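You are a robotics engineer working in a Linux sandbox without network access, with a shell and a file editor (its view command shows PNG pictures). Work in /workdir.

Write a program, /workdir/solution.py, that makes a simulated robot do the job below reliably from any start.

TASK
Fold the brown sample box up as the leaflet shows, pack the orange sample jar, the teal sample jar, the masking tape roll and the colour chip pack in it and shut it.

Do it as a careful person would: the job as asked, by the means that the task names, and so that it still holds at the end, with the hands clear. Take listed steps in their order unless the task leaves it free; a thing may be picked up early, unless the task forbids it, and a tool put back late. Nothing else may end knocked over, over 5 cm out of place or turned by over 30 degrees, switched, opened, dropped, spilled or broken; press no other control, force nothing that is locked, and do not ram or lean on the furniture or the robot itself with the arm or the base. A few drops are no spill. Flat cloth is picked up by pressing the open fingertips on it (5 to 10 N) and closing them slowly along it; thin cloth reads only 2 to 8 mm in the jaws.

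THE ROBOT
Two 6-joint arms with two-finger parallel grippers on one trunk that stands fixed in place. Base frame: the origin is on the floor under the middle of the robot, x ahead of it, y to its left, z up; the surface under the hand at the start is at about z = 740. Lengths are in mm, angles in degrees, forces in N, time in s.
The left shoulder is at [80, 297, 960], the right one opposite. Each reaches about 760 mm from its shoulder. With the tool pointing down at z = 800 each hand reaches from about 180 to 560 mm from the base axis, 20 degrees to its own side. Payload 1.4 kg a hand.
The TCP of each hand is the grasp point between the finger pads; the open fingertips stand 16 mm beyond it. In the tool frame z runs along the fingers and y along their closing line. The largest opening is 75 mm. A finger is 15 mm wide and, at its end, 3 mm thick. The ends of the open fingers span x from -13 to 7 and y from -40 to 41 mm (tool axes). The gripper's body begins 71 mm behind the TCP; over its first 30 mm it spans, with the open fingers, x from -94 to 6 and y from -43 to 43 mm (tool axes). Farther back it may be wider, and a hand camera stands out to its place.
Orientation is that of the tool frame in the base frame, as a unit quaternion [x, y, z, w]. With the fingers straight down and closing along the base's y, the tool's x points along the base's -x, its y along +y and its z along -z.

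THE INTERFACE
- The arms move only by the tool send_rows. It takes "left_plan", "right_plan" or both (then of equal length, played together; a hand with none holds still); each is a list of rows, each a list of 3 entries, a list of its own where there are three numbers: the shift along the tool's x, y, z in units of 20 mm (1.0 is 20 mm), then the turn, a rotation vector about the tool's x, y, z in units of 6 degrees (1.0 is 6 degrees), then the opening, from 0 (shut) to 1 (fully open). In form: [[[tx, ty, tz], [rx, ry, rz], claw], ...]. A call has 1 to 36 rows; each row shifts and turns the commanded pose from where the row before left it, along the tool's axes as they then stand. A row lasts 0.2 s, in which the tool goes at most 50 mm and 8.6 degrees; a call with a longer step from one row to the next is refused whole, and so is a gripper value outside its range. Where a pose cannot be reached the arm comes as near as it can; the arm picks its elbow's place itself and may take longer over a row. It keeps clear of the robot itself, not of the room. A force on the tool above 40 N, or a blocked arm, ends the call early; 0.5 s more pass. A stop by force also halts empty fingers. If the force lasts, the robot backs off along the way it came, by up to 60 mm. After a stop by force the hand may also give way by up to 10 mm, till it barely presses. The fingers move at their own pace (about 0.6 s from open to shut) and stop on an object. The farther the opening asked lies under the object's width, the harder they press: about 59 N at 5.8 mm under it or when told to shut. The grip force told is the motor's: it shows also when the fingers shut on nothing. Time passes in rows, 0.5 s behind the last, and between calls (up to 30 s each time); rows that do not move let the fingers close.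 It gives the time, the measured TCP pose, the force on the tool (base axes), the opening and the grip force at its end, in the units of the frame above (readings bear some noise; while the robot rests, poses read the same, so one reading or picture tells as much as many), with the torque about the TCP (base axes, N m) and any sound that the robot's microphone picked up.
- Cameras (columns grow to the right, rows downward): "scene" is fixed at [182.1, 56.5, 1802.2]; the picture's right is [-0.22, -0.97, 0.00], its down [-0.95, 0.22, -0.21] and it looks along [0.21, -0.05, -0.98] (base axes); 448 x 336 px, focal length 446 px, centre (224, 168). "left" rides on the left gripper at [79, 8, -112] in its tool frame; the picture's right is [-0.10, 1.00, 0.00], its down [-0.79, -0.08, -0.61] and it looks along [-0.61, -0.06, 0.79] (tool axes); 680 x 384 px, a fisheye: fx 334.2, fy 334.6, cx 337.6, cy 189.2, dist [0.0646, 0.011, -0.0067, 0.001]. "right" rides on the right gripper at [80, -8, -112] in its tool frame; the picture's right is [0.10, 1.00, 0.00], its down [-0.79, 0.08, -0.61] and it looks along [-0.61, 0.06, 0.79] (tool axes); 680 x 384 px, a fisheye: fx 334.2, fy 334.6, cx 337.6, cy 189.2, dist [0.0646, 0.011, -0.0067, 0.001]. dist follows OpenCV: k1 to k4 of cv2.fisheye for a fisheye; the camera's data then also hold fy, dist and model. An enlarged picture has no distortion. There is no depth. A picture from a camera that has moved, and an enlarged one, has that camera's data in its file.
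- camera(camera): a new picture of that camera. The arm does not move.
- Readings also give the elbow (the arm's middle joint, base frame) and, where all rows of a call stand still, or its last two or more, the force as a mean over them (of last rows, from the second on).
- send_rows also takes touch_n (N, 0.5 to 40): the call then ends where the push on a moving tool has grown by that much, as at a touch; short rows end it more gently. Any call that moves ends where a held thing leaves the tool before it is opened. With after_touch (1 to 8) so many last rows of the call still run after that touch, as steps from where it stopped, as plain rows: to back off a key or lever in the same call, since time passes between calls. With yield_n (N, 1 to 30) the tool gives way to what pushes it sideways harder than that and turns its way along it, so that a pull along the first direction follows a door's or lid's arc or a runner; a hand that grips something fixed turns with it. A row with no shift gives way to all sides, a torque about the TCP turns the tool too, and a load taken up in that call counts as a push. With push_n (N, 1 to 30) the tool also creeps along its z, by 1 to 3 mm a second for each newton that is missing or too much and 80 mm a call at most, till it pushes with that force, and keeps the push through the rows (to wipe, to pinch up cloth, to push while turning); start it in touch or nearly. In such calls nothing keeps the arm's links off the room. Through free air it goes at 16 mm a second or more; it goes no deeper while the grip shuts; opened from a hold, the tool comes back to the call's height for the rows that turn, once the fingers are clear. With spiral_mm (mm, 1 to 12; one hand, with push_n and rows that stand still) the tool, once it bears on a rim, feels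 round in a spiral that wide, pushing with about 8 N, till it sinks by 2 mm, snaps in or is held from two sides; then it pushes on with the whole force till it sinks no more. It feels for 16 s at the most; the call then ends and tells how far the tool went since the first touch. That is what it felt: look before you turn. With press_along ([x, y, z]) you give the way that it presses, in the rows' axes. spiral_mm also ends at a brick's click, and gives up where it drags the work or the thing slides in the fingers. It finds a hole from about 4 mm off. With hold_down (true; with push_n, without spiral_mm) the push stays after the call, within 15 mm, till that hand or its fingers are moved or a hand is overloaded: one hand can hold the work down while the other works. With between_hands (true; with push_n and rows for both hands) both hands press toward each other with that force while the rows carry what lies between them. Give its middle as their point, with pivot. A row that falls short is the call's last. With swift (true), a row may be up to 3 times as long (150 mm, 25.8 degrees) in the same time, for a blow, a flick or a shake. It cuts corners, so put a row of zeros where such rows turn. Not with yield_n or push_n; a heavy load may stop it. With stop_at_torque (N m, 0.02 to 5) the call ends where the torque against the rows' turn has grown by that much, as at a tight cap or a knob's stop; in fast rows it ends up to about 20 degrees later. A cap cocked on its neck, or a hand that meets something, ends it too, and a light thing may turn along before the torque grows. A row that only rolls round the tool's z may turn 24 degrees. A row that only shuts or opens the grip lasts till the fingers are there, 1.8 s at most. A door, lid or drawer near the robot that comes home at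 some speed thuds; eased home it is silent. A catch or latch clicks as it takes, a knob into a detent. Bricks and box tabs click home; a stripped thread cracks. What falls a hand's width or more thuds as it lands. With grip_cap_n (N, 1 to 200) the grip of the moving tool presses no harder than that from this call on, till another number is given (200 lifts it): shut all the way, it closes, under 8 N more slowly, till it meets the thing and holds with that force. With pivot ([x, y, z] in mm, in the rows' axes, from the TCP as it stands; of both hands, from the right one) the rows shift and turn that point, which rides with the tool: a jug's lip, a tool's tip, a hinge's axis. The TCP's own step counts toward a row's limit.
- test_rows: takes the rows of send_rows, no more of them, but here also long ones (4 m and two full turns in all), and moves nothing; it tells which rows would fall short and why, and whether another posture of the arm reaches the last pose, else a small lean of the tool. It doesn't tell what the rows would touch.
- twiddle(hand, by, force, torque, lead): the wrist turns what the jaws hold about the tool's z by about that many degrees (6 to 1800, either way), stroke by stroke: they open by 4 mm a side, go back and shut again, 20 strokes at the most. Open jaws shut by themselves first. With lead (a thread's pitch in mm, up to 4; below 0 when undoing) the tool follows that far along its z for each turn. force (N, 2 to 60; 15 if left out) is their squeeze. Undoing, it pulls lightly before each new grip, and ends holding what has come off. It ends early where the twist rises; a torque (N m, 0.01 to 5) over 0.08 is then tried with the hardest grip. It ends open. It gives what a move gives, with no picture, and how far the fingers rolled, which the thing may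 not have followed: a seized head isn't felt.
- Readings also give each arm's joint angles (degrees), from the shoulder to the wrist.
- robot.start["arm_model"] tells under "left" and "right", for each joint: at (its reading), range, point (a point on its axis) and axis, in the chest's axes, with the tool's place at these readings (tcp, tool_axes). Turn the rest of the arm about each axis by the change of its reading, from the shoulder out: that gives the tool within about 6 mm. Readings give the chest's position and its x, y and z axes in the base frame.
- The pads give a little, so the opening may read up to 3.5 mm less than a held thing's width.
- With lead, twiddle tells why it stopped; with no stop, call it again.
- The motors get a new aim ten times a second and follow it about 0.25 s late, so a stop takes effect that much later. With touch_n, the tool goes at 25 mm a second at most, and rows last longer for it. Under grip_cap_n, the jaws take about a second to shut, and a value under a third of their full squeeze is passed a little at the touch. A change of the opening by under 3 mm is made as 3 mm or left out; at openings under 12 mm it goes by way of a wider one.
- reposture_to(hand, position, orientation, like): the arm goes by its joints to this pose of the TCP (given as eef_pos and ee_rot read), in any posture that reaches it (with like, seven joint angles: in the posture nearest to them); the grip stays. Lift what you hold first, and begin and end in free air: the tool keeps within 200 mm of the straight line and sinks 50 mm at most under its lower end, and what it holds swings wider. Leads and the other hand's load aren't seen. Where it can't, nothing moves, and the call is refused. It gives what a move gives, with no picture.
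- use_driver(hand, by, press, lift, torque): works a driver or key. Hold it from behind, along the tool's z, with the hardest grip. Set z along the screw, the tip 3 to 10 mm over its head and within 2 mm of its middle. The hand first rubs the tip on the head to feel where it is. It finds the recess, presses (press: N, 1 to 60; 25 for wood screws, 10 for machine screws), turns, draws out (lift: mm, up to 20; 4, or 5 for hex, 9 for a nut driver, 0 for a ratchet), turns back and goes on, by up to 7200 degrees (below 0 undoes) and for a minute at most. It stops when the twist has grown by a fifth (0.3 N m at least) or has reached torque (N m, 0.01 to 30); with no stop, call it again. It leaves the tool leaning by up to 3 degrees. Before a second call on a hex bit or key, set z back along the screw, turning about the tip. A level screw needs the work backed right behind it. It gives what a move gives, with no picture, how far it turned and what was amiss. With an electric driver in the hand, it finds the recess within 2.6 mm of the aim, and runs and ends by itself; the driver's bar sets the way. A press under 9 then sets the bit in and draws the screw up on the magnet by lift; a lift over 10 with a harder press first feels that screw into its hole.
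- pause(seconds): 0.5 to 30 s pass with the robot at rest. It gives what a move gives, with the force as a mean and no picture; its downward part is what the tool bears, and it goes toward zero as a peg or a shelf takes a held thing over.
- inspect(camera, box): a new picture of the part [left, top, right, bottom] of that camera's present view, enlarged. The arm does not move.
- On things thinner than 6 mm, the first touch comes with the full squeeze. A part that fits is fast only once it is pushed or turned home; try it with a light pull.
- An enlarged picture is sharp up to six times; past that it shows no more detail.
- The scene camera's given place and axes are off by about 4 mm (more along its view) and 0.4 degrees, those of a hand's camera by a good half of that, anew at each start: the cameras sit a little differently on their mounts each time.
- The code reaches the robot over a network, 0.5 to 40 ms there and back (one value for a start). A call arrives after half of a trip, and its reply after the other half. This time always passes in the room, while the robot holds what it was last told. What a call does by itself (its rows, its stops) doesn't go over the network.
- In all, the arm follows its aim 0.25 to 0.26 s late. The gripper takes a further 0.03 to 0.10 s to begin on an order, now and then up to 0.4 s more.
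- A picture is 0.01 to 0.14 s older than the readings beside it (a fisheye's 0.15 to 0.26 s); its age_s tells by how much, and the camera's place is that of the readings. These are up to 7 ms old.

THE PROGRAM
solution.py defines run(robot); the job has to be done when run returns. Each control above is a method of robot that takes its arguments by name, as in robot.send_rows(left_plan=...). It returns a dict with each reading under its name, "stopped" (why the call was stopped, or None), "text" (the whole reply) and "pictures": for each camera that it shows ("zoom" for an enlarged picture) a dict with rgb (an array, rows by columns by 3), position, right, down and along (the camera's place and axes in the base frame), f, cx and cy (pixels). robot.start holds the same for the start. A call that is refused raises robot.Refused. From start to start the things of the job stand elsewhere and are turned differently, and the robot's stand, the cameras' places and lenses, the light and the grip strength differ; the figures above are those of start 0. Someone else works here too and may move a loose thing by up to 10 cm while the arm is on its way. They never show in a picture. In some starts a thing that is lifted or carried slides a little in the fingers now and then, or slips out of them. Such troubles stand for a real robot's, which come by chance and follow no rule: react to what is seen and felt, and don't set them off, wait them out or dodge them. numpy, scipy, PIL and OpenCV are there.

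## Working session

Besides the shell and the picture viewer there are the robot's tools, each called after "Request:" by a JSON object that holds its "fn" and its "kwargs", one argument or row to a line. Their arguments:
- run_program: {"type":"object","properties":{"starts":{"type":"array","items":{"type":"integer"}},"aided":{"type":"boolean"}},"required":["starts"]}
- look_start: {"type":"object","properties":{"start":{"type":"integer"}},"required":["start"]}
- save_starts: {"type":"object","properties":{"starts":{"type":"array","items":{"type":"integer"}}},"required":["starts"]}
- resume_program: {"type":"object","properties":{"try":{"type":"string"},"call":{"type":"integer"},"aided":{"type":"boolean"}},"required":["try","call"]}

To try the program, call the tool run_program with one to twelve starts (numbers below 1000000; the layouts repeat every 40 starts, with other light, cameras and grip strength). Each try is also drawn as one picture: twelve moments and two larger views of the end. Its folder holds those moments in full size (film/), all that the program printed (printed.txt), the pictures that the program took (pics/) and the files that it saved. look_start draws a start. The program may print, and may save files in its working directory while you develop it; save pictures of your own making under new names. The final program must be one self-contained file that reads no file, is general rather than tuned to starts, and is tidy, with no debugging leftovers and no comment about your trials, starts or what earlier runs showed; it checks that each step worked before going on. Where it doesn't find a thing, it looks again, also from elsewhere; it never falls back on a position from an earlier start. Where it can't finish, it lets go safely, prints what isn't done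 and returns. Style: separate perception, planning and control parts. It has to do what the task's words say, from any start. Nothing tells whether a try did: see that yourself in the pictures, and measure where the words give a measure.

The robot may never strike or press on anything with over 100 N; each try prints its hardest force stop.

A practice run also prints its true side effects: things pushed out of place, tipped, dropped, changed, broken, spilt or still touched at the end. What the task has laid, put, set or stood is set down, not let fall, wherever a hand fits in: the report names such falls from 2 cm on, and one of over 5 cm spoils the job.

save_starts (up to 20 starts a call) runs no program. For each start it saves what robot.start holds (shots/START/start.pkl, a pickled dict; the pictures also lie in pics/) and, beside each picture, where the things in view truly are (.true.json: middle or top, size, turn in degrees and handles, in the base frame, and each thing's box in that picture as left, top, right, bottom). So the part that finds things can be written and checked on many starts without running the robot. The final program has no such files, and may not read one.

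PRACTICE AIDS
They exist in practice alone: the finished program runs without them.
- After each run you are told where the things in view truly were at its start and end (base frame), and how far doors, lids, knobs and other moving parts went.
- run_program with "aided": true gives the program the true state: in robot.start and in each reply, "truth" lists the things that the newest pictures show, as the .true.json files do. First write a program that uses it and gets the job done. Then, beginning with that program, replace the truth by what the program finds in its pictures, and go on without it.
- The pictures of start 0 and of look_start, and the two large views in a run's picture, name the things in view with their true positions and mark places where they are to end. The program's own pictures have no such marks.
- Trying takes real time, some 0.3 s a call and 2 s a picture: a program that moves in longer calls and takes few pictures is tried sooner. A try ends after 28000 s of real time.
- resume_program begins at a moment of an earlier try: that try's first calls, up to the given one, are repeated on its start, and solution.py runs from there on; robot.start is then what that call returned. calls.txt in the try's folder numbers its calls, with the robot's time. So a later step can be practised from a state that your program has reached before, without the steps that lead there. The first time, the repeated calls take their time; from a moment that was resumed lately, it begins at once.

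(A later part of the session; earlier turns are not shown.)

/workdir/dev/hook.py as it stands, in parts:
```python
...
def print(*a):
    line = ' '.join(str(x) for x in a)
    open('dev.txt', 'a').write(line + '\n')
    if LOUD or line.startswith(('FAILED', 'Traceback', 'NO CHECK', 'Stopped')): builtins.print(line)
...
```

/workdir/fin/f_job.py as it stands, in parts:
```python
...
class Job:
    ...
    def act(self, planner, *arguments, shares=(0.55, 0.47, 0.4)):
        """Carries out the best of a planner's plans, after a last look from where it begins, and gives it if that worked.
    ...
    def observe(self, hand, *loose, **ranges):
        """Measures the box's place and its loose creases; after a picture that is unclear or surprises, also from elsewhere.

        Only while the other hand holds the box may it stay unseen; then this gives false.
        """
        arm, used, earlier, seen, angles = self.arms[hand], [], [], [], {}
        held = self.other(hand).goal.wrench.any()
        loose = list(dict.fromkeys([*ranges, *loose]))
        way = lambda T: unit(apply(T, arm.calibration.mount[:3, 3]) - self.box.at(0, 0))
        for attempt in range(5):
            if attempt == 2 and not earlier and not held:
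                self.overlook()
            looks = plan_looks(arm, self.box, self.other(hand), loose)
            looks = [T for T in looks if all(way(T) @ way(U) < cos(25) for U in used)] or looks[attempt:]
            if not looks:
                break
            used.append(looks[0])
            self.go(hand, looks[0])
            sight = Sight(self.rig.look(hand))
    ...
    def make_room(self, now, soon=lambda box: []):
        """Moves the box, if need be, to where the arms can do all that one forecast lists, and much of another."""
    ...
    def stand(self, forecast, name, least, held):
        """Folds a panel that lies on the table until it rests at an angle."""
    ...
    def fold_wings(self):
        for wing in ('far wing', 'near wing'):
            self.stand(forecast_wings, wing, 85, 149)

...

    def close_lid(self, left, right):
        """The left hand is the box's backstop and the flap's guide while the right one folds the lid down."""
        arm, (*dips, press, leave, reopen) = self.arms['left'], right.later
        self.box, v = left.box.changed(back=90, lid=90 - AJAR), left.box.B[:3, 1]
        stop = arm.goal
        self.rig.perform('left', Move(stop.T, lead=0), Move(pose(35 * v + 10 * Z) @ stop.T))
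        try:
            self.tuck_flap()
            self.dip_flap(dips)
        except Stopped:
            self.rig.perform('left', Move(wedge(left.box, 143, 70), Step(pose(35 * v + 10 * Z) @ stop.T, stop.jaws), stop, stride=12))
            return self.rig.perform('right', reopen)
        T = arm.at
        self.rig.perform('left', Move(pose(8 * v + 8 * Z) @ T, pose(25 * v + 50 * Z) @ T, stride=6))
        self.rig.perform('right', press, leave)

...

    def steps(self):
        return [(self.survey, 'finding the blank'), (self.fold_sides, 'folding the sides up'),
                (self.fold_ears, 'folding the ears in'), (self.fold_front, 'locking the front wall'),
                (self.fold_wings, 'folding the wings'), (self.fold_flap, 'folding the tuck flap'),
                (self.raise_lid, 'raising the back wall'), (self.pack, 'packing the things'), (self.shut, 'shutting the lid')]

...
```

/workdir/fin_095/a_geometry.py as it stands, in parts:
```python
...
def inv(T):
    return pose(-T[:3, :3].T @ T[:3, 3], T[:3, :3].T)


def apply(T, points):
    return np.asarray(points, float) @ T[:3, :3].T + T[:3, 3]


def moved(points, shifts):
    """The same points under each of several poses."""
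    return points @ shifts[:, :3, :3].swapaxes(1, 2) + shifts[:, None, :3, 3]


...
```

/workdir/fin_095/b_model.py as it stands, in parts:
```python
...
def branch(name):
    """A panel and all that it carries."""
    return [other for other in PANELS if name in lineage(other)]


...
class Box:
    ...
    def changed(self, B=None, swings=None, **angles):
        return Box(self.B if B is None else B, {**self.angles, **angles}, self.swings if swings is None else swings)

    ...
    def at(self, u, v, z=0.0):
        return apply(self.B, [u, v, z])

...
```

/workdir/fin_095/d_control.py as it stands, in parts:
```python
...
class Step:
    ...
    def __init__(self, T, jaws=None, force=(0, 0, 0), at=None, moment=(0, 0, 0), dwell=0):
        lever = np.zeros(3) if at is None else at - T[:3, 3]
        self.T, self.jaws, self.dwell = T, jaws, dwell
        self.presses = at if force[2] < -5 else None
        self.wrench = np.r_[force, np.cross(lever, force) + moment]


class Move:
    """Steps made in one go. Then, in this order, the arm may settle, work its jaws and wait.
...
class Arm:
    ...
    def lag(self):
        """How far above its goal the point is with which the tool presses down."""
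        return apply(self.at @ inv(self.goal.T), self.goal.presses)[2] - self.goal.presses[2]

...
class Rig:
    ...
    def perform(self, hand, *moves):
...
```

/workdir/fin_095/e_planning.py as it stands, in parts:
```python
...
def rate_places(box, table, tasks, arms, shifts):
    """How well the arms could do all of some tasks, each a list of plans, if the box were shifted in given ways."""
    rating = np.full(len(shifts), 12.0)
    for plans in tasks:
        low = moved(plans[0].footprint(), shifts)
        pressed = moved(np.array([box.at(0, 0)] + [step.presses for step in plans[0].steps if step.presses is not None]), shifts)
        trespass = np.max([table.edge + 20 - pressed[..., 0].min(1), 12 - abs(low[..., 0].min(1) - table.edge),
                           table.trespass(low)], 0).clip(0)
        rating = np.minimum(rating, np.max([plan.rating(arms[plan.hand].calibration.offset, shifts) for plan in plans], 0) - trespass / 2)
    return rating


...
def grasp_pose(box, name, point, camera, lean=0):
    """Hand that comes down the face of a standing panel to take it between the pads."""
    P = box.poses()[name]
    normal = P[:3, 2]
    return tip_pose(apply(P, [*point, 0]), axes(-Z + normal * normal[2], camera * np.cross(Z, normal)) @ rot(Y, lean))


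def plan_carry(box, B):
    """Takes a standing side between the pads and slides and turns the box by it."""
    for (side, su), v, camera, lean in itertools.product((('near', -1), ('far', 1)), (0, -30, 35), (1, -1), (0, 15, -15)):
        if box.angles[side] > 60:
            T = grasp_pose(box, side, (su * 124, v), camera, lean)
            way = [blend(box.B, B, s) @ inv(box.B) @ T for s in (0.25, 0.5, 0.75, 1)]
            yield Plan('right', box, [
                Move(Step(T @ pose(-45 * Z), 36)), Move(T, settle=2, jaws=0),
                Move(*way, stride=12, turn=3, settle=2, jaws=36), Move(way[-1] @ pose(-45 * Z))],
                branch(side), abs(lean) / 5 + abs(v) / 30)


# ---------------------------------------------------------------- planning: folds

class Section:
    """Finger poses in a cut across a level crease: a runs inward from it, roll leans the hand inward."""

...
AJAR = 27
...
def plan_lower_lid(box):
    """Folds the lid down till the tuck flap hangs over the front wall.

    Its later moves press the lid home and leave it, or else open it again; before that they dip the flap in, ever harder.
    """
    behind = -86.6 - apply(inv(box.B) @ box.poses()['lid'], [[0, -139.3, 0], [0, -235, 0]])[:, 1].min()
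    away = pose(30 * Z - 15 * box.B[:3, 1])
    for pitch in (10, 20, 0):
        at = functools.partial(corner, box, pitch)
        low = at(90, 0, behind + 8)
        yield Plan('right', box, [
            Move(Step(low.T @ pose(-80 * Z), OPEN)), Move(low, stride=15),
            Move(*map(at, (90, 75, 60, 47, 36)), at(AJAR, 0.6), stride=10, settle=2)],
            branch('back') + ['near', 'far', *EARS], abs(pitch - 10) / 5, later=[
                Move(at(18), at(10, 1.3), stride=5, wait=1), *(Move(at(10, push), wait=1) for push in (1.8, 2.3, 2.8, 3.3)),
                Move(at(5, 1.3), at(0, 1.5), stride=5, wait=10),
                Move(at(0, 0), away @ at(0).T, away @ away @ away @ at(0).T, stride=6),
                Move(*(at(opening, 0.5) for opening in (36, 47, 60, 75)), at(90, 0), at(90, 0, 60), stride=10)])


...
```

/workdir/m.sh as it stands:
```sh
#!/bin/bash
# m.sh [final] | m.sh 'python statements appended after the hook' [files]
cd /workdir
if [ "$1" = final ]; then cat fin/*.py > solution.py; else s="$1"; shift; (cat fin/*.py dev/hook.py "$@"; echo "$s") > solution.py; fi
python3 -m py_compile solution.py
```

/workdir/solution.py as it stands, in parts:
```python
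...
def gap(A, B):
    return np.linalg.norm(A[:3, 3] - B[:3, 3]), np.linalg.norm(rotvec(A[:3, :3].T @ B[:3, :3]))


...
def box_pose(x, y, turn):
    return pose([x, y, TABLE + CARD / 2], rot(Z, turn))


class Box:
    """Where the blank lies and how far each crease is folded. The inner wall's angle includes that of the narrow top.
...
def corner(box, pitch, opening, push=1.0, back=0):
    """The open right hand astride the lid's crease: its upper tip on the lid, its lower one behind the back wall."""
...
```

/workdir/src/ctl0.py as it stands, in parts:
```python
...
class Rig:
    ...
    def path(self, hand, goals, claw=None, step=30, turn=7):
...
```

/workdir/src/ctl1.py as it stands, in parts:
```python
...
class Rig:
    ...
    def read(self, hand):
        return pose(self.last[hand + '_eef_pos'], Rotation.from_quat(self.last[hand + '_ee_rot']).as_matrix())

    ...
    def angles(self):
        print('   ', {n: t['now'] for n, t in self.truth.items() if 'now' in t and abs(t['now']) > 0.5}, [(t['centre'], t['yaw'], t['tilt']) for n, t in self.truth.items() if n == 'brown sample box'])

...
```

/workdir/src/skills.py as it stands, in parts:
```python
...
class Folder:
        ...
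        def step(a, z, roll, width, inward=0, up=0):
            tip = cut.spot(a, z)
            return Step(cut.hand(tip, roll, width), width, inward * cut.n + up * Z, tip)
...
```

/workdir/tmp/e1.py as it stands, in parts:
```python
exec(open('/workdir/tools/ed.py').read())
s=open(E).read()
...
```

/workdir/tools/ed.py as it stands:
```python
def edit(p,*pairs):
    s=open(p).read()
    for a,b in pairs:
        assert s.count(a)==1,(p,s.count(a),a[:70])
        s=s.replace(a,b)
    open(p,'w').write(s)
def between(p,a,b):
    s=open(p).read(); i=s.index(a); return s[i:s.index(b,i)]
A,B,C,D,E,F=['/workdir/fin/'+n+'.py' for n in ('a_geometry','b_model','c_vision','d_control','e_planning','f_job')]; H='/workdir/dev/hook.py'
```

```bash
cd /workdir && cat tmp/lag.py; echo ------; cat tmp/sw.py; echo -----; cat tmp/cl.py; echo ----; cat dev/hook.py; cat tools/d.sh; ls runs | tail -15
```

```text
exec(open('/workdir/tools/f.py').read())
for d in sorted(glob.glob('runs/09[25]_start*')):
    try: L={r['n']:r for r in pickle.load(open(d+'/log.pkl','rb'))}
    except Exception: continue
    for line in open(d+'/dev.txt'):
        if 'lower_lid' in line:
            a,b=map(int,line.split()[0].split('-')); o=[]
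            g=None
            ns=[n for n in range(a+1,b+1) if L[n]['control']=='send_rows' and L[n]['arms']['right']['wrench'].any()]
            for n in ns:
                x=L[n]['arms']['right']; sg=np.sign(x['at'][2,1]); up=lambda T: apply(T,[0,sg*38.5,TIP])
                o.append('%.0f(%.0f) F%.0f'%(up(x['at'])[2]-up(x['goal'])[2],gap(x['at'],x['goal'])[0],np.linalg.norm(x['force'])))
            print(d[5:],' | '.join(o), [l.strip() for l in open(d+'/dev.txt') if ' dips ' in l]); break
------
exec(open('/workdir/tools/f.py').read())
for s in sys.argv[2:]:
    d=rdir(sys.argv[1],'start'+s); T={}
    h=open(d+'/fits.pkl','rb')
    while True:
        try: f=pickle.load(h)[0]; T[f['n']]=f['truth'][1]
        except EOFError: break
    out=[]; on=False
    for line in open(d+'/dev.txt'):
        if 'next fold_front' in line: on=True; n=int(line.split()[2]); k=max(m for m in T if m<=n); out.append('pre %.0f/%.0f'%(T[k]['near'],T[k]['far'])); last=None
        m=re.match(r'(\d+)-(\d+) (\w+)',line)
        if on and m and m[3] in('lock','carry','hold','push_lid','backstop','place'):
            k=min([x for x in T if x>int(m[2])],default=None)
            if not k: break
            now=(T[k]['near'],T[k]['far'])
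            if m[3]=='backstop': out.append('W %.1f/%.1f'%(T[k]['near wing'],T[k]['far wing'])); out.append('margin %.2f %.2f'%tuple(1.4-(90-T[k][a+' wing'])*.326-(T[k][a]-90)*.934 for a in('near','far'))); break
            if last is None or np.abs(np.subtract(now,last)).max()>0.25: out.append('%s %.1f/%.1f'%(m[3][:5],*now))
            last=now
    print(s,' '.join(out))
-----
exec(open('/workdir/tools/f.py').read())
run=sys.argv[1]
for s in sys.argv[2:]:
    L=logs(run,'start'+s); F=fits(run,'start'+s)
    W=[f for f in F if f['kind']=='locate' and f['args'][1]==['lid','flap']]
    last=[f for f,g in zip(W,W[1:]+[None]) if g is None or g['n']>f['n']+8]
    for f in last:
        B=f['fit'].box.B; n0=f['n']
        R=[g for g in F if g['kind']=='align' and g['n']<n0][-1]['fit'].box.B
        print('start',s,'true',{k:round(v) for k,v in f['truth'][1].items() if k in('back','lid','flap','front','inner','near wing','far wing','near','far')})
        for n in range(n0-1,n0+8):
            r=L[n]
            if r['control']!='send_rows' and r['control']!='pause': continue
            l=r['arms']['left']; x=r['arms']['right']
            lt=apply(inv(B)@l['at'],TIP*Z); lg=apply(inv(B)@l['goal'],TIP*Z)
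            sg=np.sign(x['at'][:3,1]@R[:3,1])
            up=lambda T: apply(inv(R)@T,[0,sg*38.5,TIP])[1:]; lo=lambda T: apply(inv(R)@T,[0,-sg*38.5,TIP])[1:]
            print(n,r['control'][:5],'L',lt[1:],lg[1:],'F',(np.array(l['force'])@B[:3,:3]).round()[1:],'| R up',up(x['at']),up(x['goal']),'lo',lo(x['at']),'F',(np.array(x['force'])@B[:3,:3]).round()[1:])
----


# ======================= DEV HOOK (not part of the final program)
import pickle, glob, os, time, traceback
np.set_printoptions(precision=1, suppress=True, linewidth=220)
import builtins
def print(*a):
    line = ' '.join(str(x) for x in a)
    open('dev.txt', 'a').write(line + '\n')
    if LOUD or line.startswith(('FAILED', 'Traceback', 'NO CHECK', 'Stopped')): builtins.print(line)
LOUD = False
TRUTH = {}; CALLS = [0]; LOG = []; NOW = [0.0]; CUR = {}; FITS = []
_NAMES = {'right side': 'near', 'left side': 'far', 'front wall': 'front', 'wall top': 'top', 'inner wall': 'inner', 'back wall': 'back', 'lid': 'lid', 'tuck flap': 'flap'}
def myname(n): return _NAMES.get(n) or n.replace('right', 'near').replace('left', 'far').replace('lid wing', 'wing').replace('lid ', '')
def short(n): return ''.join(w[0] for w in n.split()) if ' ' in n else n
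def true_angles(fresh=False):
    a = {myname(n): t['now'] for n, t in TRUTH.items() if 'now' in t and (not fresh or t['call'] == CALLS[0])}
    if 'inner' in a: a['TOP'] = a.pop('top', 0); a['inner'] += a['TOP']
    return a
def peek(label=''):
    job = CUR['job']; r = job.rig.call('camera', camera='scene')
    print(CALLS[0], 'peek', label, ' '.join('%s %.0f' % (short(n), a) for n, a in true_angles().items() if abs(a) > 2.5 and 'back ear' not in n), np.array(Box(true_box()).place).round())
def true_box():
    b = TRUTH['brown sample box']; return box_pose(*b['centre'][:2], b['yaw'] - 180)
_call = Rig.call
def call(self, control, **a):
    CALLS[0] += 1
    r = _call(self, control, **a)
    NOW[0] = r.get('t', NOW[0])
    for t in r.get('truth', []):
        o = TRUTH.get(t['name'])
        if o and 'shirt' not in t['name'] and 'box' not in t['name'] and control == 'camera' and np.linalg.norm(np.subtract(o['centre'], t['centre'])) > 2.5: print('   **', CALLS[0], t['name'], o['centre'], t['centre'], t.get('tilt'))
    for t in r.get('truth', []): TRUTH[t['name'].replace('brown sample box ', '')] = dict(t, call=CALLS[0])
    if control in ('send_rows', 'reposture_to', 'pause'):
        for line in r['text'].split('\n'):
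            if not line.startswith(('t:', 'left_', 'right_', 'chest', 'left joints', 'right joints', 'stops so far', 'force')) and line.strip():
                print('   !!', CALLS[0], line[:170].replace('; the commanded pose is now the measured one', ''))
    LOG.append(dict(n=CALLS[0], control=control, t=NOW[0], text=r['text'], arms={h: dict(at=x.at, goal=x.goal.T, wrench=x.goal.wrench, width=x.width, aim=x.aim, read=x.read, force=r.get(h + '_ft_force')) for h, x in self.arms.items()}))
    return r
Rig.call = call
def freeze(o):
    if isinstance(o, dict): return {k: freeze(v) for k, v in o.items()}
    if isinstance(o, list): return [freeze(v) for v in o]
    if type(o).__name__ in globals() and hasattr(o, '__dict__') and not isinstance(o, type):
        return ('@', type(o).__name__, id(o), {k: freeze(v) for k, v in o.__dict__.items() if k != 'robot'})
    return o
def thaw(o, robot, seen):
    if isinstance(o, dict): return {k: thaw(v, robot, seen) for k, v in o.items()}
    if isinstance(o, list): return [thaw(v, robot, seen) for v in o]
    if isinstance(o, tuple) and len(o) == 4 and isinstance(o[0], str) and o[0] == '@':
        if o[2] not in seen:
            c = globals()[o[1]]; x = seen[o[2]] = c.__new__(c); x.__dict__.update(thaw(o[3], robot, seen))
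            if o[1] == 'Rig': x.robot = robot
        return seen[o[2]]
    return o
def checkpoint(job, index):
    print('== CK', CALLS[0], 't %.0f' % NOW[0], 'next', job.steps()[index][0].__name__ if index < len(job.steps()) else 'end', 'real %.0f' % (time.time() - T0))
    pickle.dump((freeze(job), TRUTH, CALLS[0], index), open('ck_%.1f_%d.pkl' % (NOW[0], CALLS[0]), 'wb'))
_look = Rig.look
def look(self, hand):
    v = _look(self, hand); CUR['view'] = v; CUR['n'] = CALLS[0]
    return v
Rig.look = look
def remember(kind, args, fit=None):
    v = CUR['view']
    if KEEP:
        with open('fits.pkl', 'ab') as f: pickle.dump([dict(kind=kind, n=CUR['n'], view=freeze(v) if not FITS or FITS[-1] != CUR['n'] else None, args=freeze(list(args)), fit=freeze(fit), truth=(true_box(), true_angles()) if 'brown sample box' in TRUTH else None)], f)
    FITS.append(CUR['n'])
def errs(box):
    if 'brown sample box' not in TRUTH: return np.array(box.place)
    return np.array(box.place) - Box(true_box()).place
_locate = Sight.locate
def locate(self, box, loose, ranges, earlier=(), held=False):
    fit = _locate(self, box, loose, ranges, earlier, held); tr = true_angles(); remember('locate', (box, list(loose), dict(ranges)), fit)
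    print(CALLS[0], ' see' + '+' * len(earlier), '%.2f' % fit.share(), '' if fit.firm else 'WEAK', np.array(fit.box.place).round(), 'err', errs(fit.box).round(),
          ' '.join('%s %.0f/%.0f' % (short(n), fit.box.angles[n], tr.get(n, np.nan)) + '?' * int(fit.spread(n) > 3 or fit.share(n) < 0.5) for n in loose))
    return fit
Sight.locate = locate
_flat = Sight.locate_flat
def flat(self, box, wide):
    fit = _flat(self, box, wide); remember('flat', (box, wide), fit)
    E = inv(box.B) @ fit.box.B
    if fit.share() < 0.7 or VERBOSE: print(CALLS[0], ' flat' + 'W' * wide, '%.2f' % fit.share(), 'miss', E[:3, 3], rotvec(E[:3, :3]), 'sd', np.sqrt(np.diag(fit.covariance))[:6])
    return fit
Sight.locate_flat = flat
_align = Sight.align
def align(self, box):
    fit = _align(self, box)
    remember('align', (box,), fit); E = inv(box.B) @ fit.box.B
    CUR['align'] = 'al %.2f/%d %s' % (fit.share(), len(fit.found), np.r_[E[:3, 3], rotvec(E[:3, :3])[2]])
    if fit.share() <= 0.55: print(CALLS[0], CUR['align'])
    return fit
Sight.align = align
_cal = Job.calibrate
def cal(self, hand, *a):
    r = _cal(self, hand, *a); c = self.arms[hand].calibration
    print(CALLS[0], 'cal', hand, len(c.samples), c.numbers, 'cast', (100 * c.cast).round(), 'err', errs(self.box)); return r
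Job.calibrate = cal
_act = Job.act
def act(self, planner, *a, **k):
    n = CALLS[0]; r = _act(self, planner, *a, **k); p = CUR['plan']
    print('%d-%d' % (n, CALLS[0]), planner.__name__[5:], *[np.array(Box(x).place).round() if isinstance(x, np.ndarray) and x.shape == (4, 4) else x for x in a if not hasattr(x, '__dict__') and not isinstance(x, list)], 'room %.0f cost %.0f' % (p.room(self.arms[p.hand].calibration.offset), p.cost + 2 * p.shortfall), CUR.get('align'), '' if r else 'STOPPED')
    return r
Job.act = act
_notice = Job.notice
_seek = seek_thing
def seek_thing(view, thing, box, middle, reach):
    m, T = _seek(view, thing, box, middle, reach); t = TRUTH.get(thing.name)
    remember('thing', (thing, box, middle, reach), (m, T))
    print(CALLS[0], ' thing', thing.name[:6], '%.2f' % m, T[:2, 3].round(), t and T[:2, 3] - t['centre'][:2], t and t.get('tilt'), 'uv', apply(inv(box.B), T[:3, 3])[:2].round())
    return m, T
_carry_out = Job.carry_out
def carry_out(self, plan):
    r = _carry_out(self, plan)
    if plan.things or plan.later and len(plan.later) == 2: print(CALLS[0], ' did', plan.hand, 'rating %.0f' % self.rating(plan), 'tilt %.0f' % np.degrees(np.arccos(-plan.poses[0][2, 2])), 'w', self.arms[plan.hand].width)
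    return r
Job.carry_out = carry_out
Box.flap_tip = lambda self: apply(inv(self.B) @ self.poses()['flap'], [0, PANELS['flap'][3][0][1], 0])
_watch = Job.watch_wedge
def watch(self):
    r = _watch(self); t = Box(true_box(), {k: x for k, x in true_angles().items() if k in HINGES}) if 'brown sample box' in TRUTH else self.box
    print('     flap', self.box.flap_tip()[1:], 'true', t.flap_tip()[1:], 'L', r, 'back %.0f' % t.angles['back'])
    return r
Job.watch_wedge = watch
_dip = Job.dip_flap
def dip(self, dips):
    n = CALLS[0]
    try: _dip(self, dips)
    finally: print(CALLS[0], 'dips', (CALLS[0] - n) // 2, 'lag %.1f' % self.arms['right'].lag)
Job.dip_flap = dip
_fail = Failure.__init__
def fail(self, text):
    _fail(self, text)
    if type(self) is not Stopped: print(CALLS[0], 'RAISED', text)
Failure.__init__ = fail
_stand = Job.stand
def stand(self, forecast, name, *a):
    n = CALLS[0]; _stand(self, forecast, name, *a)
    if CALLS[0] > n and 'index' in CUR: self.rig.call('pause', seconds=0.5); checkpoint(self, CUR['index'])
Job.stand = stand
_best = Job.best
def best(self, plans):
    CUR['plan'] = _best(self, plans); return CUR['plan']
Job.best = best
_table = Table.__init__
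def table(self, views):
    pickle.dump(freeze(views), open('table.pkl', 'wb'))
    _table(self, views); t = TRUTH.get('picking tray')
    print('table edge', self.edge, 'right', self.right, 'tray', self.tray.mean(0), np.linalg.norm(self.tray[1:3] - self.tray[:2], axis=1), t and t['centre'])
Table.__init__ = table
KEEP = True; VERBOSE = PROFILE = False; STOP = None; T0 = time.time(); EXTRA = None
def run(robot):
    first = 0
    if robot.start['t'] > 1:
        files = [f for f in glob.glob('/workdir/runs/*/ck_%.1f_*.pkl' % robot.start['t'])]
        for f in sorted(files, key=os.path.getmtime)[::-1]:
            o, t, n, first = pickle.load(open(f, 'rb')); job = thaw(o, robot, {})
            if np.linalg.norm(job.arms['right'].read[:3, 3] - robot.start['right_eef_pos']) + np.linalg.norm(job.arms['left'].read[:3, 3] - robot.start['left_eef_pos']) < 3: break
        else: print('NO CHECKPOINT', robot.start['t'], files); return
        TRUTH.update(t); CALLS[0] = n
        for a in job.arms.values(): a.__dict__.setdefault('gain', 1.0)
        job.box.__dict__.setdefault('swings', ())
        if hasattr(job, 'scene'):
            job.rig.scene = job.__dict__.pop('scene'); job.rig.scene.cast = np.subtract(job.rig.scene.brown, BROWN)
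            for a in job.arms.values(): a.calibration.casts = [np.subtract(b, BROWN) for b in a.calibration.browns]; a.view.cast = a.calibration.cast; a.grip = 0
    else:
        job = Job(robot)
        for t in robot.start.get('truth', []): TRUTH[t['name'].replace('brown sample box ', '')] = dict(t, call=0)
    CUR['job'] = job
    if PROFILE:
        import cProfile; prof = cProfile.Profile(time.process_time); prof.enable()
    try:
        if EXTRA: return EXTRA(job)
        for index, (step, name) in list(enumerate(job.steps()))[first:]:
            if step.__name__ == STOP: break
            CUR['index'] = index
            job.attempt(step); job.rig.call('pause', seconds=0.5); checkpoint(job, index + 1)
    except Failure as e: print('FAILED in', step.__name__ if not EXTRA else 'extra', e)
    except Exception: print(traceback.format_exc()[-1200:])
    finally:
        try:
            if not EXTRA and STOP is None: job.let_go()
        finally:
            if PROFILE: prof.disable(); prof.dump_stats('prof.out')
            print('cpu %.0f real %.0f' % (time.process_time(), time.time() - T0))
            pickle.dump(LOG, open('log.pkl', 'wb'))
#!/bin/bash
# d.sh run start [from-call] : compact dev log
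awk -v a=${3:-0} '{n=$1; if($1=="!!"||$1=="**")n=$2; if($1=="==")n=$3; sub(/-.*/,"",n); if(n+0>=a || n !~ /^[0-9]/) print}' /workdir/runs/$1_*start$2/dev.txt | sed -e 's/\. / /g; s/\.\]/]/g; s/  */ /g; s/\[ /[/g; s/ (the readings.*//; s/the force on the tool passed its limit/force/; s/the held thing left the tool/heldleft/; s/hand out of reach, approached as far as the arm can/REACH/; s/stopped in row/row/; s/ hand)/)/' | cut -c1-${W:-150}
092_start66
093_start21
094_start18
095_start62
095_start64
095_start65
095_start67
095_start68
095_start69
095_start71
095_start72
095_start74
095_start75
095_start76
095_start79
```

```bash
cd /workdir && W=150 tools/d.sh 095 65 | grep -v heldleft | awk '/CK 8/,0' | head -90
```

```text
(no output)
```

```bash
cd /workdir && python3 tmp/lag.py | cut -c1-170; W=150 tools/d.sh 095 65 | grep -v heldleft | awk '/next shut/,0' | head -60
```

```text
092_start11 -2(8) F1 | -6(7) F1 | -5(7) F1 | -4(5) F3 []
092_start13 -3(6) F2 | -5(6) F2 | -5(6) F2 | -5(6) F0 []
092_start15 0(5) F1 | -4(5) F5 | -3(5) F4 | -3(5) F4 []
092_start16 -3(6) F2 | -5(6) F1 | -4(6) F1 | -4(6) F3 []
092_start18 -2(6) F1 | -5(6) F2 | -4(5) F2 | -5(5) F4 []
092_start19 -2(6) F1 | -6(7) F1 | -5(6) F1 | -5(6) F1 []
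092_start2 -2(6) F2 | -7(8) F0 | -7(7) F1 | -6(7) F1 []
092_start46 -7(7) F2 | -6(7) F2 | -6(7) F2 | -6(7) F3 []
092_start5 -6(11) F1 | -9(10) F2 | -8(9) F1 | -8(8) F2 []
092_start66 -5(5) F1 | -4(5) F2 | -4(5) F2 | -4(5) F2 []
095_start62 -2(5) F2 | -5(6) F1 | -5(6) F1 | -5(6) F1 ['886 dips 1 lag 0.7']
095_start64 -3(7) F1 | -4(6) F3 | -4(5) F2 | -5(6) F4 ['1179 dips 4 lag 0.5']
095_start65 15(17) F16 | 15(16) F29 | 17(18) F4 ['1273 dips 1 lag -19.2']
095_start67 -1(6) F2 | -5(6) F3 | -4(6) F3 | -4(5) F1 ['887 dips 3 lag 0.2']
095_start68 -1(7) F2 | -6(7) F1 | -6(6) F1 | -6(6) F2 ['1102 dips 2 lag -5.8']
095_start69 -3(6) F2 | -7(8) F1 | -6(7) F3 | -6(7) F1 ['836 dips 1 lag -0.0']
095_start71 -1(9) F1 | -5(5) F7 | -6(6) F6 | -5(5) F1 ['828 dips 3 lag -0.4']
095_start72 -5(10) F2 | -7(8) F1 | -6(7) F1 | -6(7) F2 ['868 dips 5 lag -1.8']
095_start74 -1(8) F1 | -3(7) F5 | -4(7) F6 | -3(6) F1 ['866 dips 3 lag 2.0']
095_start75 -2(5) F1 | -5(5) F1 | -5(5) F4 | -5(5) F1 ['781 dips 3 lag -2.7']
095_start76 -3(3) F1 | -3(4) F3 | -3(4) F1 | -3(4) F2 ['951 dips 2 lag 2.5']
095_start79 -4(5) F2 | -6(6) F1 | -5(6) F2 | -5(5) F1 ['934 dips 1 lag -2.2']
== CK 730 t 1540 next shut real 1634
730-740 carry [450 -190 -20] room 30 cost 0 al 0.96/129 [-3.1 2.8 -0.3 -0.1] 
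743 see 0.93 [450 -188 -20] err [19 4 0] near 90/91 far 92/90
744-753 backstop room 48 cost 0 al 0.95/204 [-7.2 3 -4.5 0.3] 
 !! 761 row 2 (right): force at 41 N
753-765 lower_lid room 19 cost 0 al 0.83/120 [0.1 -1.4 -1 -0.1] STOPPED
775 see 0.92 [472 -187 -14] err [19 5 0] back 44/43 lid 17/18 flap 59/58
778 see+ 0.89 [472 -192 -14] err [19 0 -0] back 50/43 lid 9/18 flap 62/58
779-788 backstop room 52 cost 0 al 0.91/193 [-6.7 9.5 -3.5 0.6] 
 !! 797 row 2 (right): force at 42 N
788-801 lower_lid room 20 cost 0 al 0.77/108 [-0 3.4 1.4 -0.1] STOPPED
811 see 0.92 [485 -180 -10] err [17 9 2] back 44/44 lid 18/19 flap 56/58
812-821 backstop room 53 cost 0 al 0.93/192 [-3.8 3.7 -3.5 -0.1] 
 !! 830 row 2 (right): force at 45 N
821-834 lower_lid room 17 cost 0 al 0.83/109 [2.1 -2 1.7 -0.9] STOPPED
844 see 0.91 [506 -174 -5] err [18 8 1] back 43/43 lid 19/19 flap 55/58
848 see+ 0.80 [508 -180 -6] err [20 2 0] back 43/43 lid 20/19 flap 58/58?
848-859 carry [460 -190 -15] room 31 cost 0 al 0.93/126 [-3.9 4.5 1.7 0.2] 
862 see 0.85 [459 -190 -15] err [19 4 1] near 88/90 far 93/90
863-872 backstop room 51 cost 0 al 0.95/191 [-5.2 6.2 -3.1 0.6] 
 !! 880 row 2 (right): force at 42 N
872-884 lower_lid room 21 cost 0 al 0.95/107 [-0.1 1.7 0.8 -0.1] STOPPED
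894 see 0.89 [471 -188 -11] err [17 6 1] back 43/44 lid 19/19 flap 57/58
895-904 backstop room 54 cost 0 al 0.92/193 [-2.7 5.3 -3 0.2] 
 !! 913 row 2 (right): force at 43 N
904-917 lower_lid room 15 cost 0 al 0.91/109 [0.8 -1.7 1 -0.3] STOPPED
927 see 0.90 [482 -182 -9] err [17 9 2] back 43/44 lid 19/19 flap 56/58
927 RAISED the lid would not stay shut
931 see 0.89 [486 -186 -10] err [21 5 1] front 90/90 inner 181/179? back 45/44 lid 16/19 flap 54/58 far 88/90 fw 88/88 ffe 90/90? fbe 86/89 near 89/89
932-941 backstop room 54 cost 0 al 0.92/190 [-7.7 6.1 -3.6 0.4] 
 !! 950 row 2 (right): force at 43 N
941-954 lower_lid room 15 cost 0 al 0.89/107 [0.4 1.7 0.9 -0.4] STOPPED
964 see 0.93 [498 -181 -6] err [19 6 1] back 45/44 lid 18/19 flap 57/58
964-974 carry [460 -190 -15] room 34 cost 0 al 0.94/131 [-1 1.6 -1 -0.6] 
977 see 0.89 [458 -192 -16] err [18 6 1] near 88/89 far 92/90
978-987 backstop room 51 cost 0 al 0.93/193 [-5.7 3.4 -3.2 0.6] 
 !! 996 row 2 (right): force at 44 N
987-1000 lower_lid room 23 cost 0 al 0.93/109 [1.6 -1.8 0.7 -0.2] STOPPED
1010 see 0.93 [474 -189 -12] err [18 5 1] back 44/44 lid 18/19 flap 59/58
1011-1020 backstop room 53 cost 0 al 0.94/191 [-7.7 4.5 -3.1 0.1] 
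1020-1029 lower_lid room 18 cost 0 al 0.93/106 [-1.1 -0.7 1.1 -0.1] 
1035 see 0.53 WEAK [487 -189 3] err [7 -50 10] lid 66/40 flap 99/58?
 flap [73.8 75.7] true [65.8 169.8] L [14.7 130.1 67.7] back 91
1038 see 0.61 [487 -194 5] err [7 -55 12] lid 72/40 flap 100/76
 flap [74.4 59.3] true [61.6 156.5] L [15.4 132.6 52.8] back 91
1041 see 0.61 [488 -192 18] err [8 -54 25] lid 50/39 flap 98/84
 flap [62.1 118.8] true [56.6 151.8] L [38.4 125.8 48.3] back 91
1044 see 0.60 [502 -184 17] err [22 -46 24] lid 64/32 flap 90/84?
 flap [79.5 84.5] true [43.2 168.7] L [14.2 108.6 58.2] back 91
1047 see 0.55 WEAK [497 -185 15] err [17 -48 22] lid 65/31 flap 98/92
 flap [73 81.2] true [37.4 167.2] L [16 107.8 63.7] back 91
1050 see 0.31 WEAK [508 -194 18] err [25 -103 34] lid 77/18? flap 65/60?
1060 see 0.74 [499 -87 -15] err [16 3 0] back 27/45 lid 41/18 flap 54/60
1063 see+ 0.92 [501 -83 -15] err [18 7 0] back 44/45 lid 18/18 flap 34/60?
1066 see++ 0.89 [501 -83 -15] err [18 7 0] back 39/45 lid 22/18 flap 38/60?
1066-1077 carry [460 -190 -15] room 27 cost 7 al 0.95/131 [-0.2 4.3 0.6 0.2] 
1080 see 0.90 [456 -191 -15] err [19 5 1] near 87/89 far 93/90
1081-1090 backstop room 51 cost 0 al 0.85/189 [-5.3 2.7 -3.3 0.2] 
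 !! 1099 row 2 (right): force at 45 N
1090-1103 lower_lid room 20 cost 0 al 0.67/111 [-0.4 -2.5 1.2 0.9] STOPPED
```

```bash
cd /workdir && python3 tmp/sw.py 095 62 64 65 67 68 69 71 72 74 75 76 79; sed -n 1,166p fin/b_model.py
```

```text
62 pre 88/89 carry 86.7/88.6 carry 86.1/88.1 lock 89.3/89.3 carry 89.6/89.3 carry 89.1/89.2 W 90.8/90.1 margin 2.59 2.18
64 pre 86/88 carry 85.0/87.7 carry 85.0/86.9 lock 89.5/89.5 carry 89.9/89.5 carry 91.4/89.5 carry 90.6/89.4 carry 89.4/89.4 W 91.2/88.5 margin 2.35 1.47
65 pre 87/88 carry 86.1/87.6 lock 89.7/89.7 carry 90.7/89.8 carry 91.4/89.8 W 87.5/88.3 margin -0.72 1.03
67 pre 89/88 carry 87.1/87.9 carry 86.1/87.9 lock 89.3/89.3 carry 89.2/90.1 carry 91.3/90.1 push_ 90.3/90.1 carry 90.3/91.1 W 90.7/88.7 margin 1.44 0.04
68 pre 82/88 carry 82.0/87.1 lock 75.9/75.6 carry 84.5/75.6 lock 84.4/88.4 lock 89.7/89.7 carry 89.7/90.0 W 92.7/88.7 margin 2.65 1.26
69 pre 87/88 carry 86.1/87.7 lock 89.2/89.3 carry 89.5/89.2 carry 89.0/89.2 W 87.7/89.1 margin 1.58 1.85
71 pre 90/89 carry 89.2/88.2 lock 89.6/89.6 carry 91.4/89.5 carry 91.4/89.2 W 90.6/89.1 margin 0.29 1.85
72 pre 88/88 carry 87.7/87.2 lock 89.5/89.5 carry 90.7/89.7 W 91.4/88.9 margin 1.20 1.23
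74 pre 88/88 carry 87.1/87.6 lock 89.2/89.2 carry 89.6/89.2 carry 89.6/89.5 carry 91.0/89.5 carry 91.4/89.5 W 90.4/89.3 margin 0.22 1.64
75 pre 92/89 carry 90.6/87.8 lock 90.4/89.4 carry 90.3/91.1 carry 90.3/91.4 W 90.6/89.1 margin 1.32 -0.20
76 pre 88/88 lock 89.2/89.2 carry 90.0/89.2 carry 90.1/89.5 carry 91.5/89.5 carry 90.1/89.5 W 91.4/89.0 margin 1.76 1.54
79 pre 86/88 carry 85.6/87.8 lock 86.1/88.3 lock 89.8/89.8 carry 90.4/89.8 carry 89.9/89.7 carry 89.6/89.7 W 90.5/88.6 margin 2.12 1.22


# ---------------------------------------------------------------- model of the box
# The blank's frame: u across it, v toward the front wall, z = 0 in the middle of the card.
# Parts on the side of negative u, toward the robot, are called near.

CARD = 3.0


def mirrored(half):
    return half + [(-u, v) for u, v in half[::-1]]


def build_panels():
    """name -> (parent, point on the crease, crease axis, outline)."""
    panels = {
        'base': (None, None, None, mirrored([(91.5, -86.6), (91.5, 86.6)])),
        'front': ('base', (0, 86.6), X, mirrored([(91.5, 86.6), (93.3, 93), (93.3, 139.6)])),
        'top': ('front', (0, 139.6), X, mirrored([(89.3, 139.6), (89.0, 146.4)])),
        'inner': ('top', (0, 146.4), X, mirrored([(89.0, 146.4), (86.2, 198.2)])),
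        'back': ('base', (0, -86.6), -X, mirrored([(91.8, -139.3), (91.8, -86.6)])),
        'lid': ('back', (0, -139.3), -X, mirrored([(88, -302.5), (88, -139.3)])),
        'flap': ('lid', (0, -302.5), -X, mirrored([(70.8, -348.2), (82.5, -302.5)])),
    }
    side = [(91.5, -84), (145, -84), (145, 84), (91.5, 84)]
    wing = [(87.1, -296.3), (132.2, -279.3), (132.2, -197), (124, -179.7), (114.8, -164.3), (105.8, -154.5),
            (96.7, -148.3), (87.1, -146.7)]
    ear = [(95.2, 83.3), (143.3, 83.3), (143.3, 123.5), (133.4, 143.6), (95.2, 143.6)]
    for name, s in (('far', 1), ('near', -1)):
        panels[name] = ('base', (91.5 * s, 0), -s * Y, [(s * u, v) for u, v in side][::s])
        panels[name + ' wing'] = ('lid', (87.1 * s, 0), -s * Y, [(s * u, v) for u, v in wing][::s])
        for end, t in (('front', 1), ('back', -1)):
            panels[f'{name} {end} ear'] = (name, (0, 83.3 * t), t * X, [(s * u, t * v) for u, v in ear][::s * t])
    return panels


def panel_planes(outline):
    """Outward normals and offsets of the planes that bound a panel."""
    corners = np.c_[outline, np.zeros(len(outline))]
    normals = unit(np.cross(np.roll(corners, -1, 0) - corners, Z))
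    return np.r_[normals, [Z, -Z]], np.r_[(normals * corners).sum(1), CARD / 2, CARD / 2]


PANELS = build_panels()
HINGES = list(PANELS)[1:]
EARS = ('near front ear', 'far front ear', 'near back ear', 'far back ear')
PLANES = {name: panel_planes(panel[3]) for name, panel in PANELS.items()}


def lineage(name):
    """A panel and all that carry it."""
    return [name] + lineage(PANELS[name][0]) if name else []


def branch(name):
    """A panel and all that it carries."""
    return [other for other in PANELS if name in lineage(other)]


def rest_angle(held):
    """Where a crease springs back to after it was held at an angle."""
    return 0.68 * (held - 16)


def box_pose(x, y, turn):
    return pose([x, y, TABLE + CARD / 2], rot(Z, turn))


class Box:
    """Where the blank lies and how far each crease is folded. The inner wall's angle includes that of the narrow top.

    `swings` lists other angles that creases may have sprung to unseen; the hands keep clear of those too.
    """

    def __init__(self, B, angles=(), swings=()):
        self.B, self.angles, self.swings = B, {**dict.fromkeys(HINGES, 0.0), **dict(angles)}, swings

    def changed(self, B=None, swings=None, **angles):
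        return Box(self.B if B is None else B, {**self.angles, **angles}, self.swings if swings is None else swings)

    @property
    def place(self):
        return self.B[0, 3], self.B[1, 3], bearing(*self.B[:2, 0])

    def at(self, u, v, z=0.0):
        return apply(self.B, [u, v, z])

    def poses(self):
        poses, top = {'base': self.B}, max(0, 0.49 * (self.angles['inner'] - 20))
        angles = {**self.angles, 'top': top, 'inner': self.angles['inner'] - top}
        for name in HINGES:
            parent, point, axis, _ = PANELS[name]
            poses[name] = poses[parent] @ about(np.array([*point, 0.0]), axis, angles[name])
        return poses

    def crease(self, name, along=0.0):
        parent, point, axis, _ = PANELS[name]
        P = self.poses()[parent]
        return apply(P, np.array([*point, 0.0]) + along * np.abs(axis)), P[:3, :3] @ axis

    def carried(self, name, T, **angles):
        """Where a pose that rides on a panel goes when creases turn to new angles."""
        return self.changed(**angles).poses()[name] @ inv(self.poses()[name]) @ T

    def corners(self):
        return np.concatenate([apply(P, np.c_[PANELS[name][3], np.zeros(len(PANELS[name][3]))])
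                               for name, P in self.poses().items()])

    @property
    def opening(self):
        """By how many degrees the lid is raised from lying on the walls."""
        return 180 - self.angles['back'] - self.angles['lid']

    def covers(self, points):
        """Which points lie over the flat blank."""
        return np.array([self.clearance(point[None]) < 0 for point in np.c_[points, np.full(len(points), self.B[2, 3])]], bool)

    def clearance(self, points, skip=()):
        """About how far the nearest of some points is from the card."""
        nearest = min((self.changed(swings=(), **swing).clearance(points, skip) for swing in self.swings), default=np.inf)
        for name, P in self.poses().items():
            if name not in skip:
                normals, offsets = PLANES[name]
                nearest = min(nearest, (apply(inv(P), points) @ normals.T - offsets).max(-1).min())
        return nearest


class Thing:
    """A thing to be packed: its size, its spot in the box, the paints of its top, and its pose once it has been seen."""

    def __init__(self, name, length, width, height, spot, pattern):
        self.name, self.length, self.width, self.height = name, length, width, height
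        self.spot, self.pattern, self.T = spot, pattern, None

    @property
    def round(self):
        return self.length == self.width

    def placed(self, T):
        other = copy.copy(self)
        other.T = T
        return other

    def clearance(self, points):
        a, b, z = np.moveaxis(apply(inv(self.T), points), -1, 0)
        aside = np.hypot(a, b) - self.width / 2 if self.round else np.maximum(abs(a) - self.length / 2, abs(b) - self.width / 2)
        return np.maximum(aside, z - self.height).min()

    def lies_in(self, box):
        """Whether it lies in the box, out of the way of the wings and the tuck flap."""
        T = inv(box.B) @ self.T
        half = self.width / 2 if self.round else abs(T[:2, :2]) @ [self.length / 2, self.width / 2]
        return bool(np.all(T[:2, 3] - half > [-84, -82]) and np.all(T[:2, 3] + half < [84, 68]))


def things_to_pack():
    """A pattern lists paints with their weights and the rings (radii) or bars (middle, length, width) that they fill."""
    orange = [('orange', 1, (-1, 18.5)), ('orange', -1, (21, 27)), ('teal', -0.6, (21, 27))]
    teal = [('teal', 1, (-1, 18.5)), ('teal', -1, (21, 27)), ('teal', -0.6, (27, 35))]
    roll = [('cream', 1, (15, 25)), ('cream', -0.6, (-1, 11)), ('cream', -0.4, (29, 34))]
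    bars = [part for paint, middle in (('teal', -23), ('yellow', -13), ('pink', -3))
            for part in ((paint, 0.36, (middle, 7, 25)), (paint, -0.6, (17, 28, 34)), (paint, -0.3, (-32, 4, 34)))]
    return [Thing('orange sample jar', 39, 39, 30, (10, -44), orange),
            Thing('teal sample jar', 39, 39, 30, (-48, -44), teal),
            Thing('masking tape roll', 53, 53, 19, (40, 26), roll),
            Thing('colour chip pack', 64, 36, 18, (-38, 24), bars)]
```

```bash
cd /workdir && python3 - <<'E'
exec(open('/workdir/tools/ed.py').read())
edit(D,("""        self.T, self.jaws, self.dwell = T, jaws, dwell
        self.presses = at if force[2] < -5 else None
""","""        self.T, self.jaws, self.contact, self.dwell = T, jaws, at, dwell
"""),
("""apply(self.at @ inv(self.goal.T), self.goal.presses)[2] - self.goal.presses[2]""","""apply(self.at @ inv(self.goal.T), self.goal.contact)[2] - self.goal.contact[2]"""))
edit(E,("""        pressed = moved(np.array([box.at(0, 0)] + [step.presses for step in plans[0].steps if step.presses is not None]), shifts)
""","""        contacts = [step.contact for step in plans[0].steps if step.contact is not None and step.wrench[2] < -5]
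        pressed = moved(np.array([box.at(0, 0), *contacts]), shifts)
"""),
("""def plan_carry(box, B):
    \"\"\"Takes a standing side between the pads and slides and turns the box by it.\"\"\"
    for (side, su), v, camera, lean in itertools.product((('near', -1), ('far', 1)), (0, -30, 35), (1, -1), (0, 15, -15)):
        if box.angles[side] > 60:
            T = grasp_pose(box, side, (su * 124, v), camera, lean)
""","""def plan_carry(box, B, sides=('near', 'far'), tilt=88):
    \"\"\"Takes a standing side between the pads, which keep it from leaning in, and slides and turns the box by it.\"\"\"
    for side, v, camera, lean in itertools.product(sides, (0, -30, 35), (1, -1), (0, 15, -15)):
        if box.angles[side] > 60:
            T = grasp_pose(box.changed(**{side: min(box.angles[side], tilt)}), side, (124 if side == 'far' else -124, v), camera, lean)
"""),
("""    Its later moves press the lid home and leave it, or else open it again; before that they dip the flap in, ever harder.
""","""    Its later moves steady the lid, dip the flap in ever harder, press the lid home and leave it, or else open it again.
"""),
("""at(AJAR, 0.6), stride=10, settle=2)],""","""at(AJAR + 4, 0.8), stride=10), Move(at(AJAR, 0.6), stride=3)],"""),
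("""                Move(at(18), at(10, 1.3), stride=5, wait=1), *(Move(at(10, push), wait=1) for push in (1.8, 2.3, 2.8, 3.3)),
""","""                Move(at(AJAR, 0.6), settle=2),
                Move(at(18), at(10, 1.3), stride=5, wait=1), *(Move(at(10, push), wait=1) for push in (1.8, 2.3, 2.8, 3.3, 3.7, 4)),
"""))
edit(F,("self.stand(forecast_wings, wing, 85, 149)","self.stand(forecast_wings, wing, 86.5, 149)"))
print(between(F,"    def close_lid","    def steps"))
E
```

```text
    def close_lid(self, left, right):
        """The left hand is the box's backstop and the flap's guide while the right one folds the lid down."""
        arm, (*dips, press, leave, reopen) = self.arms['left'], right.later
        self.box, v = left.box.changed(back=90, lid=90 - AJAR), left.box.B[:3, 1]
        stop = arm.goal
        self.rig.perform('left', Move(stop.T, lead=0), Move(pose(35 * v + 10 * Z) @ stop.T))
        try:
            self.tuck_flap()
            self.dip_flap(dips)
        except Stopped:
            self.rig.perform('left', Move(wedge(left.box, 143, 70), Step(pose(35 * v + 10 * Z) @ stop.T, stop.jaws), stop, stride=12))
            return self.rig.perform('right', reopen)
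        T = arm.at
        self.rig.perform('left', Move(pose(8 * v + 8 * Z) @ T, pose(25 * v + 50 * Z) @ T, stride=6))
        self.rig.perform('right', press, leave)

    def shut(self):
        """Only the tuck flap's grip on the front wall keeps the lid down, so a lid that stays nearly shut needs just a push."""
        for _ in range(5):
            if self.box.angles['flap'] < 30:
                raise Failure('the tuck flap was bent back')
            nearly = self.box.opening < 18
            if nearly:
                self.act(plan_press_lid)
            else:
                self.make_room(forecast_closing)
                self.park('right')
                left = self.act(plan_backstop)
                right = left and self.act(plan_lower_lid)
                if right:
                    with contextlib.suppress(Stopped):
                        self.close_lid(left, right)
                    self.box = self.box.changed(**SHUT)
            self.box = self.box.changed(swings=LID_SWINGS)
            self.let_go()
            self.observe('right', back=(30, 94), lid=(0, 100), flap=(-6, 94))
            if self.box.opening < (8 if nearly else 2) and self.box.angles['flap'] > 30:
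                return
        raise Failure('the lid would not stay shut')
```

```bash
cd /workdir && python3 - <<'E'
exec(open('/workdir/tools/ed.py').read())
edit(E,("""at(AJAR + 4, 0.8), stride=10), Move(at(AJAR, 0.6), stride=3)],""","""at(AJAR, 0.6), stride=10)],"""))
E
./m.sh final && python3 - <<'E'
import sys; sys.path.insert(0,'/workdir')
from solution import *
b=Box(box_pose(450,-190,-20),dict(back=44,lid=18,flap=58))
print(gap(corner(b,10,36).T,corner(b,10,27,0.6).T))
E
```

```text
(np.float64(4.418776512057253), np.float64(7.977578574070094))
```

```bash
cd /workdir && python3 - <<'E'
exec(open('/workdir/tools/ed.py').read())
edit(F,("""        arm, (*dips, press, leave, reopen) = self.arms['left'], right.later
""","""        arm, (steady, *dips, press, leave, reopen) = self.arms['left'], right.later
        if self.arms['right'].lag > 7:
            return self.rig.perform('right', reopen)
        self.rig.perform('right', steady)
"""),
("""    def shut(self):
""","""    def spread_sides(self):
        \"\"\"A side that leans in keeps the lid's wing from passing it.\"\"\"
        for side in ('far', 'near'):
            self.act(plan_spread, side)
        self.observe('right', 'near', 'far')

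    def shut(self):
"""),
("""        for _ in range(5):
            if self.box.angles['flap'] < 30:""","""        for attempt in range(5):
            if self.box.angles['flap'] < 30:"""),
("""                self.make_room(forecast_closing)
""","""                self.make_room(forecast_closing)
                if attempt:
                    self.spread_sides()
"""))
edit(E,("""                branch(side), abs(lean) / 5 + abs(v) / 30)

""","""                branch(side), abs(lean) / 5 + abs(v) / 30)


def plan_spread(box, side):
    return plan_carry(box, box.B, [side], 85)

"""))
E
./m.sh "STOP=None; plan_carry.__defaults__=(('near','far'),99)"; grep -n "CK" runs/095_start65/dev.txt | tail -3; grep -n "^730\b" runs/095_start65/calls.txt | head; sed -n 728,732p runs/095_start65/calls.txt | cut -c1-100
```

```text
82:== CK 583 t 1242 next raise_lid real 1256
90:== CK 631 t 1358 next pack real 1420
120:== CK 730 t 1540 next shut real 1634
730:730 1540.5 s pause
728 1538.9 s pause
729 1538.9 s camera
730 1540.5 s pause
731 1545.6 s send_rows
732 1547.0 s pause
```

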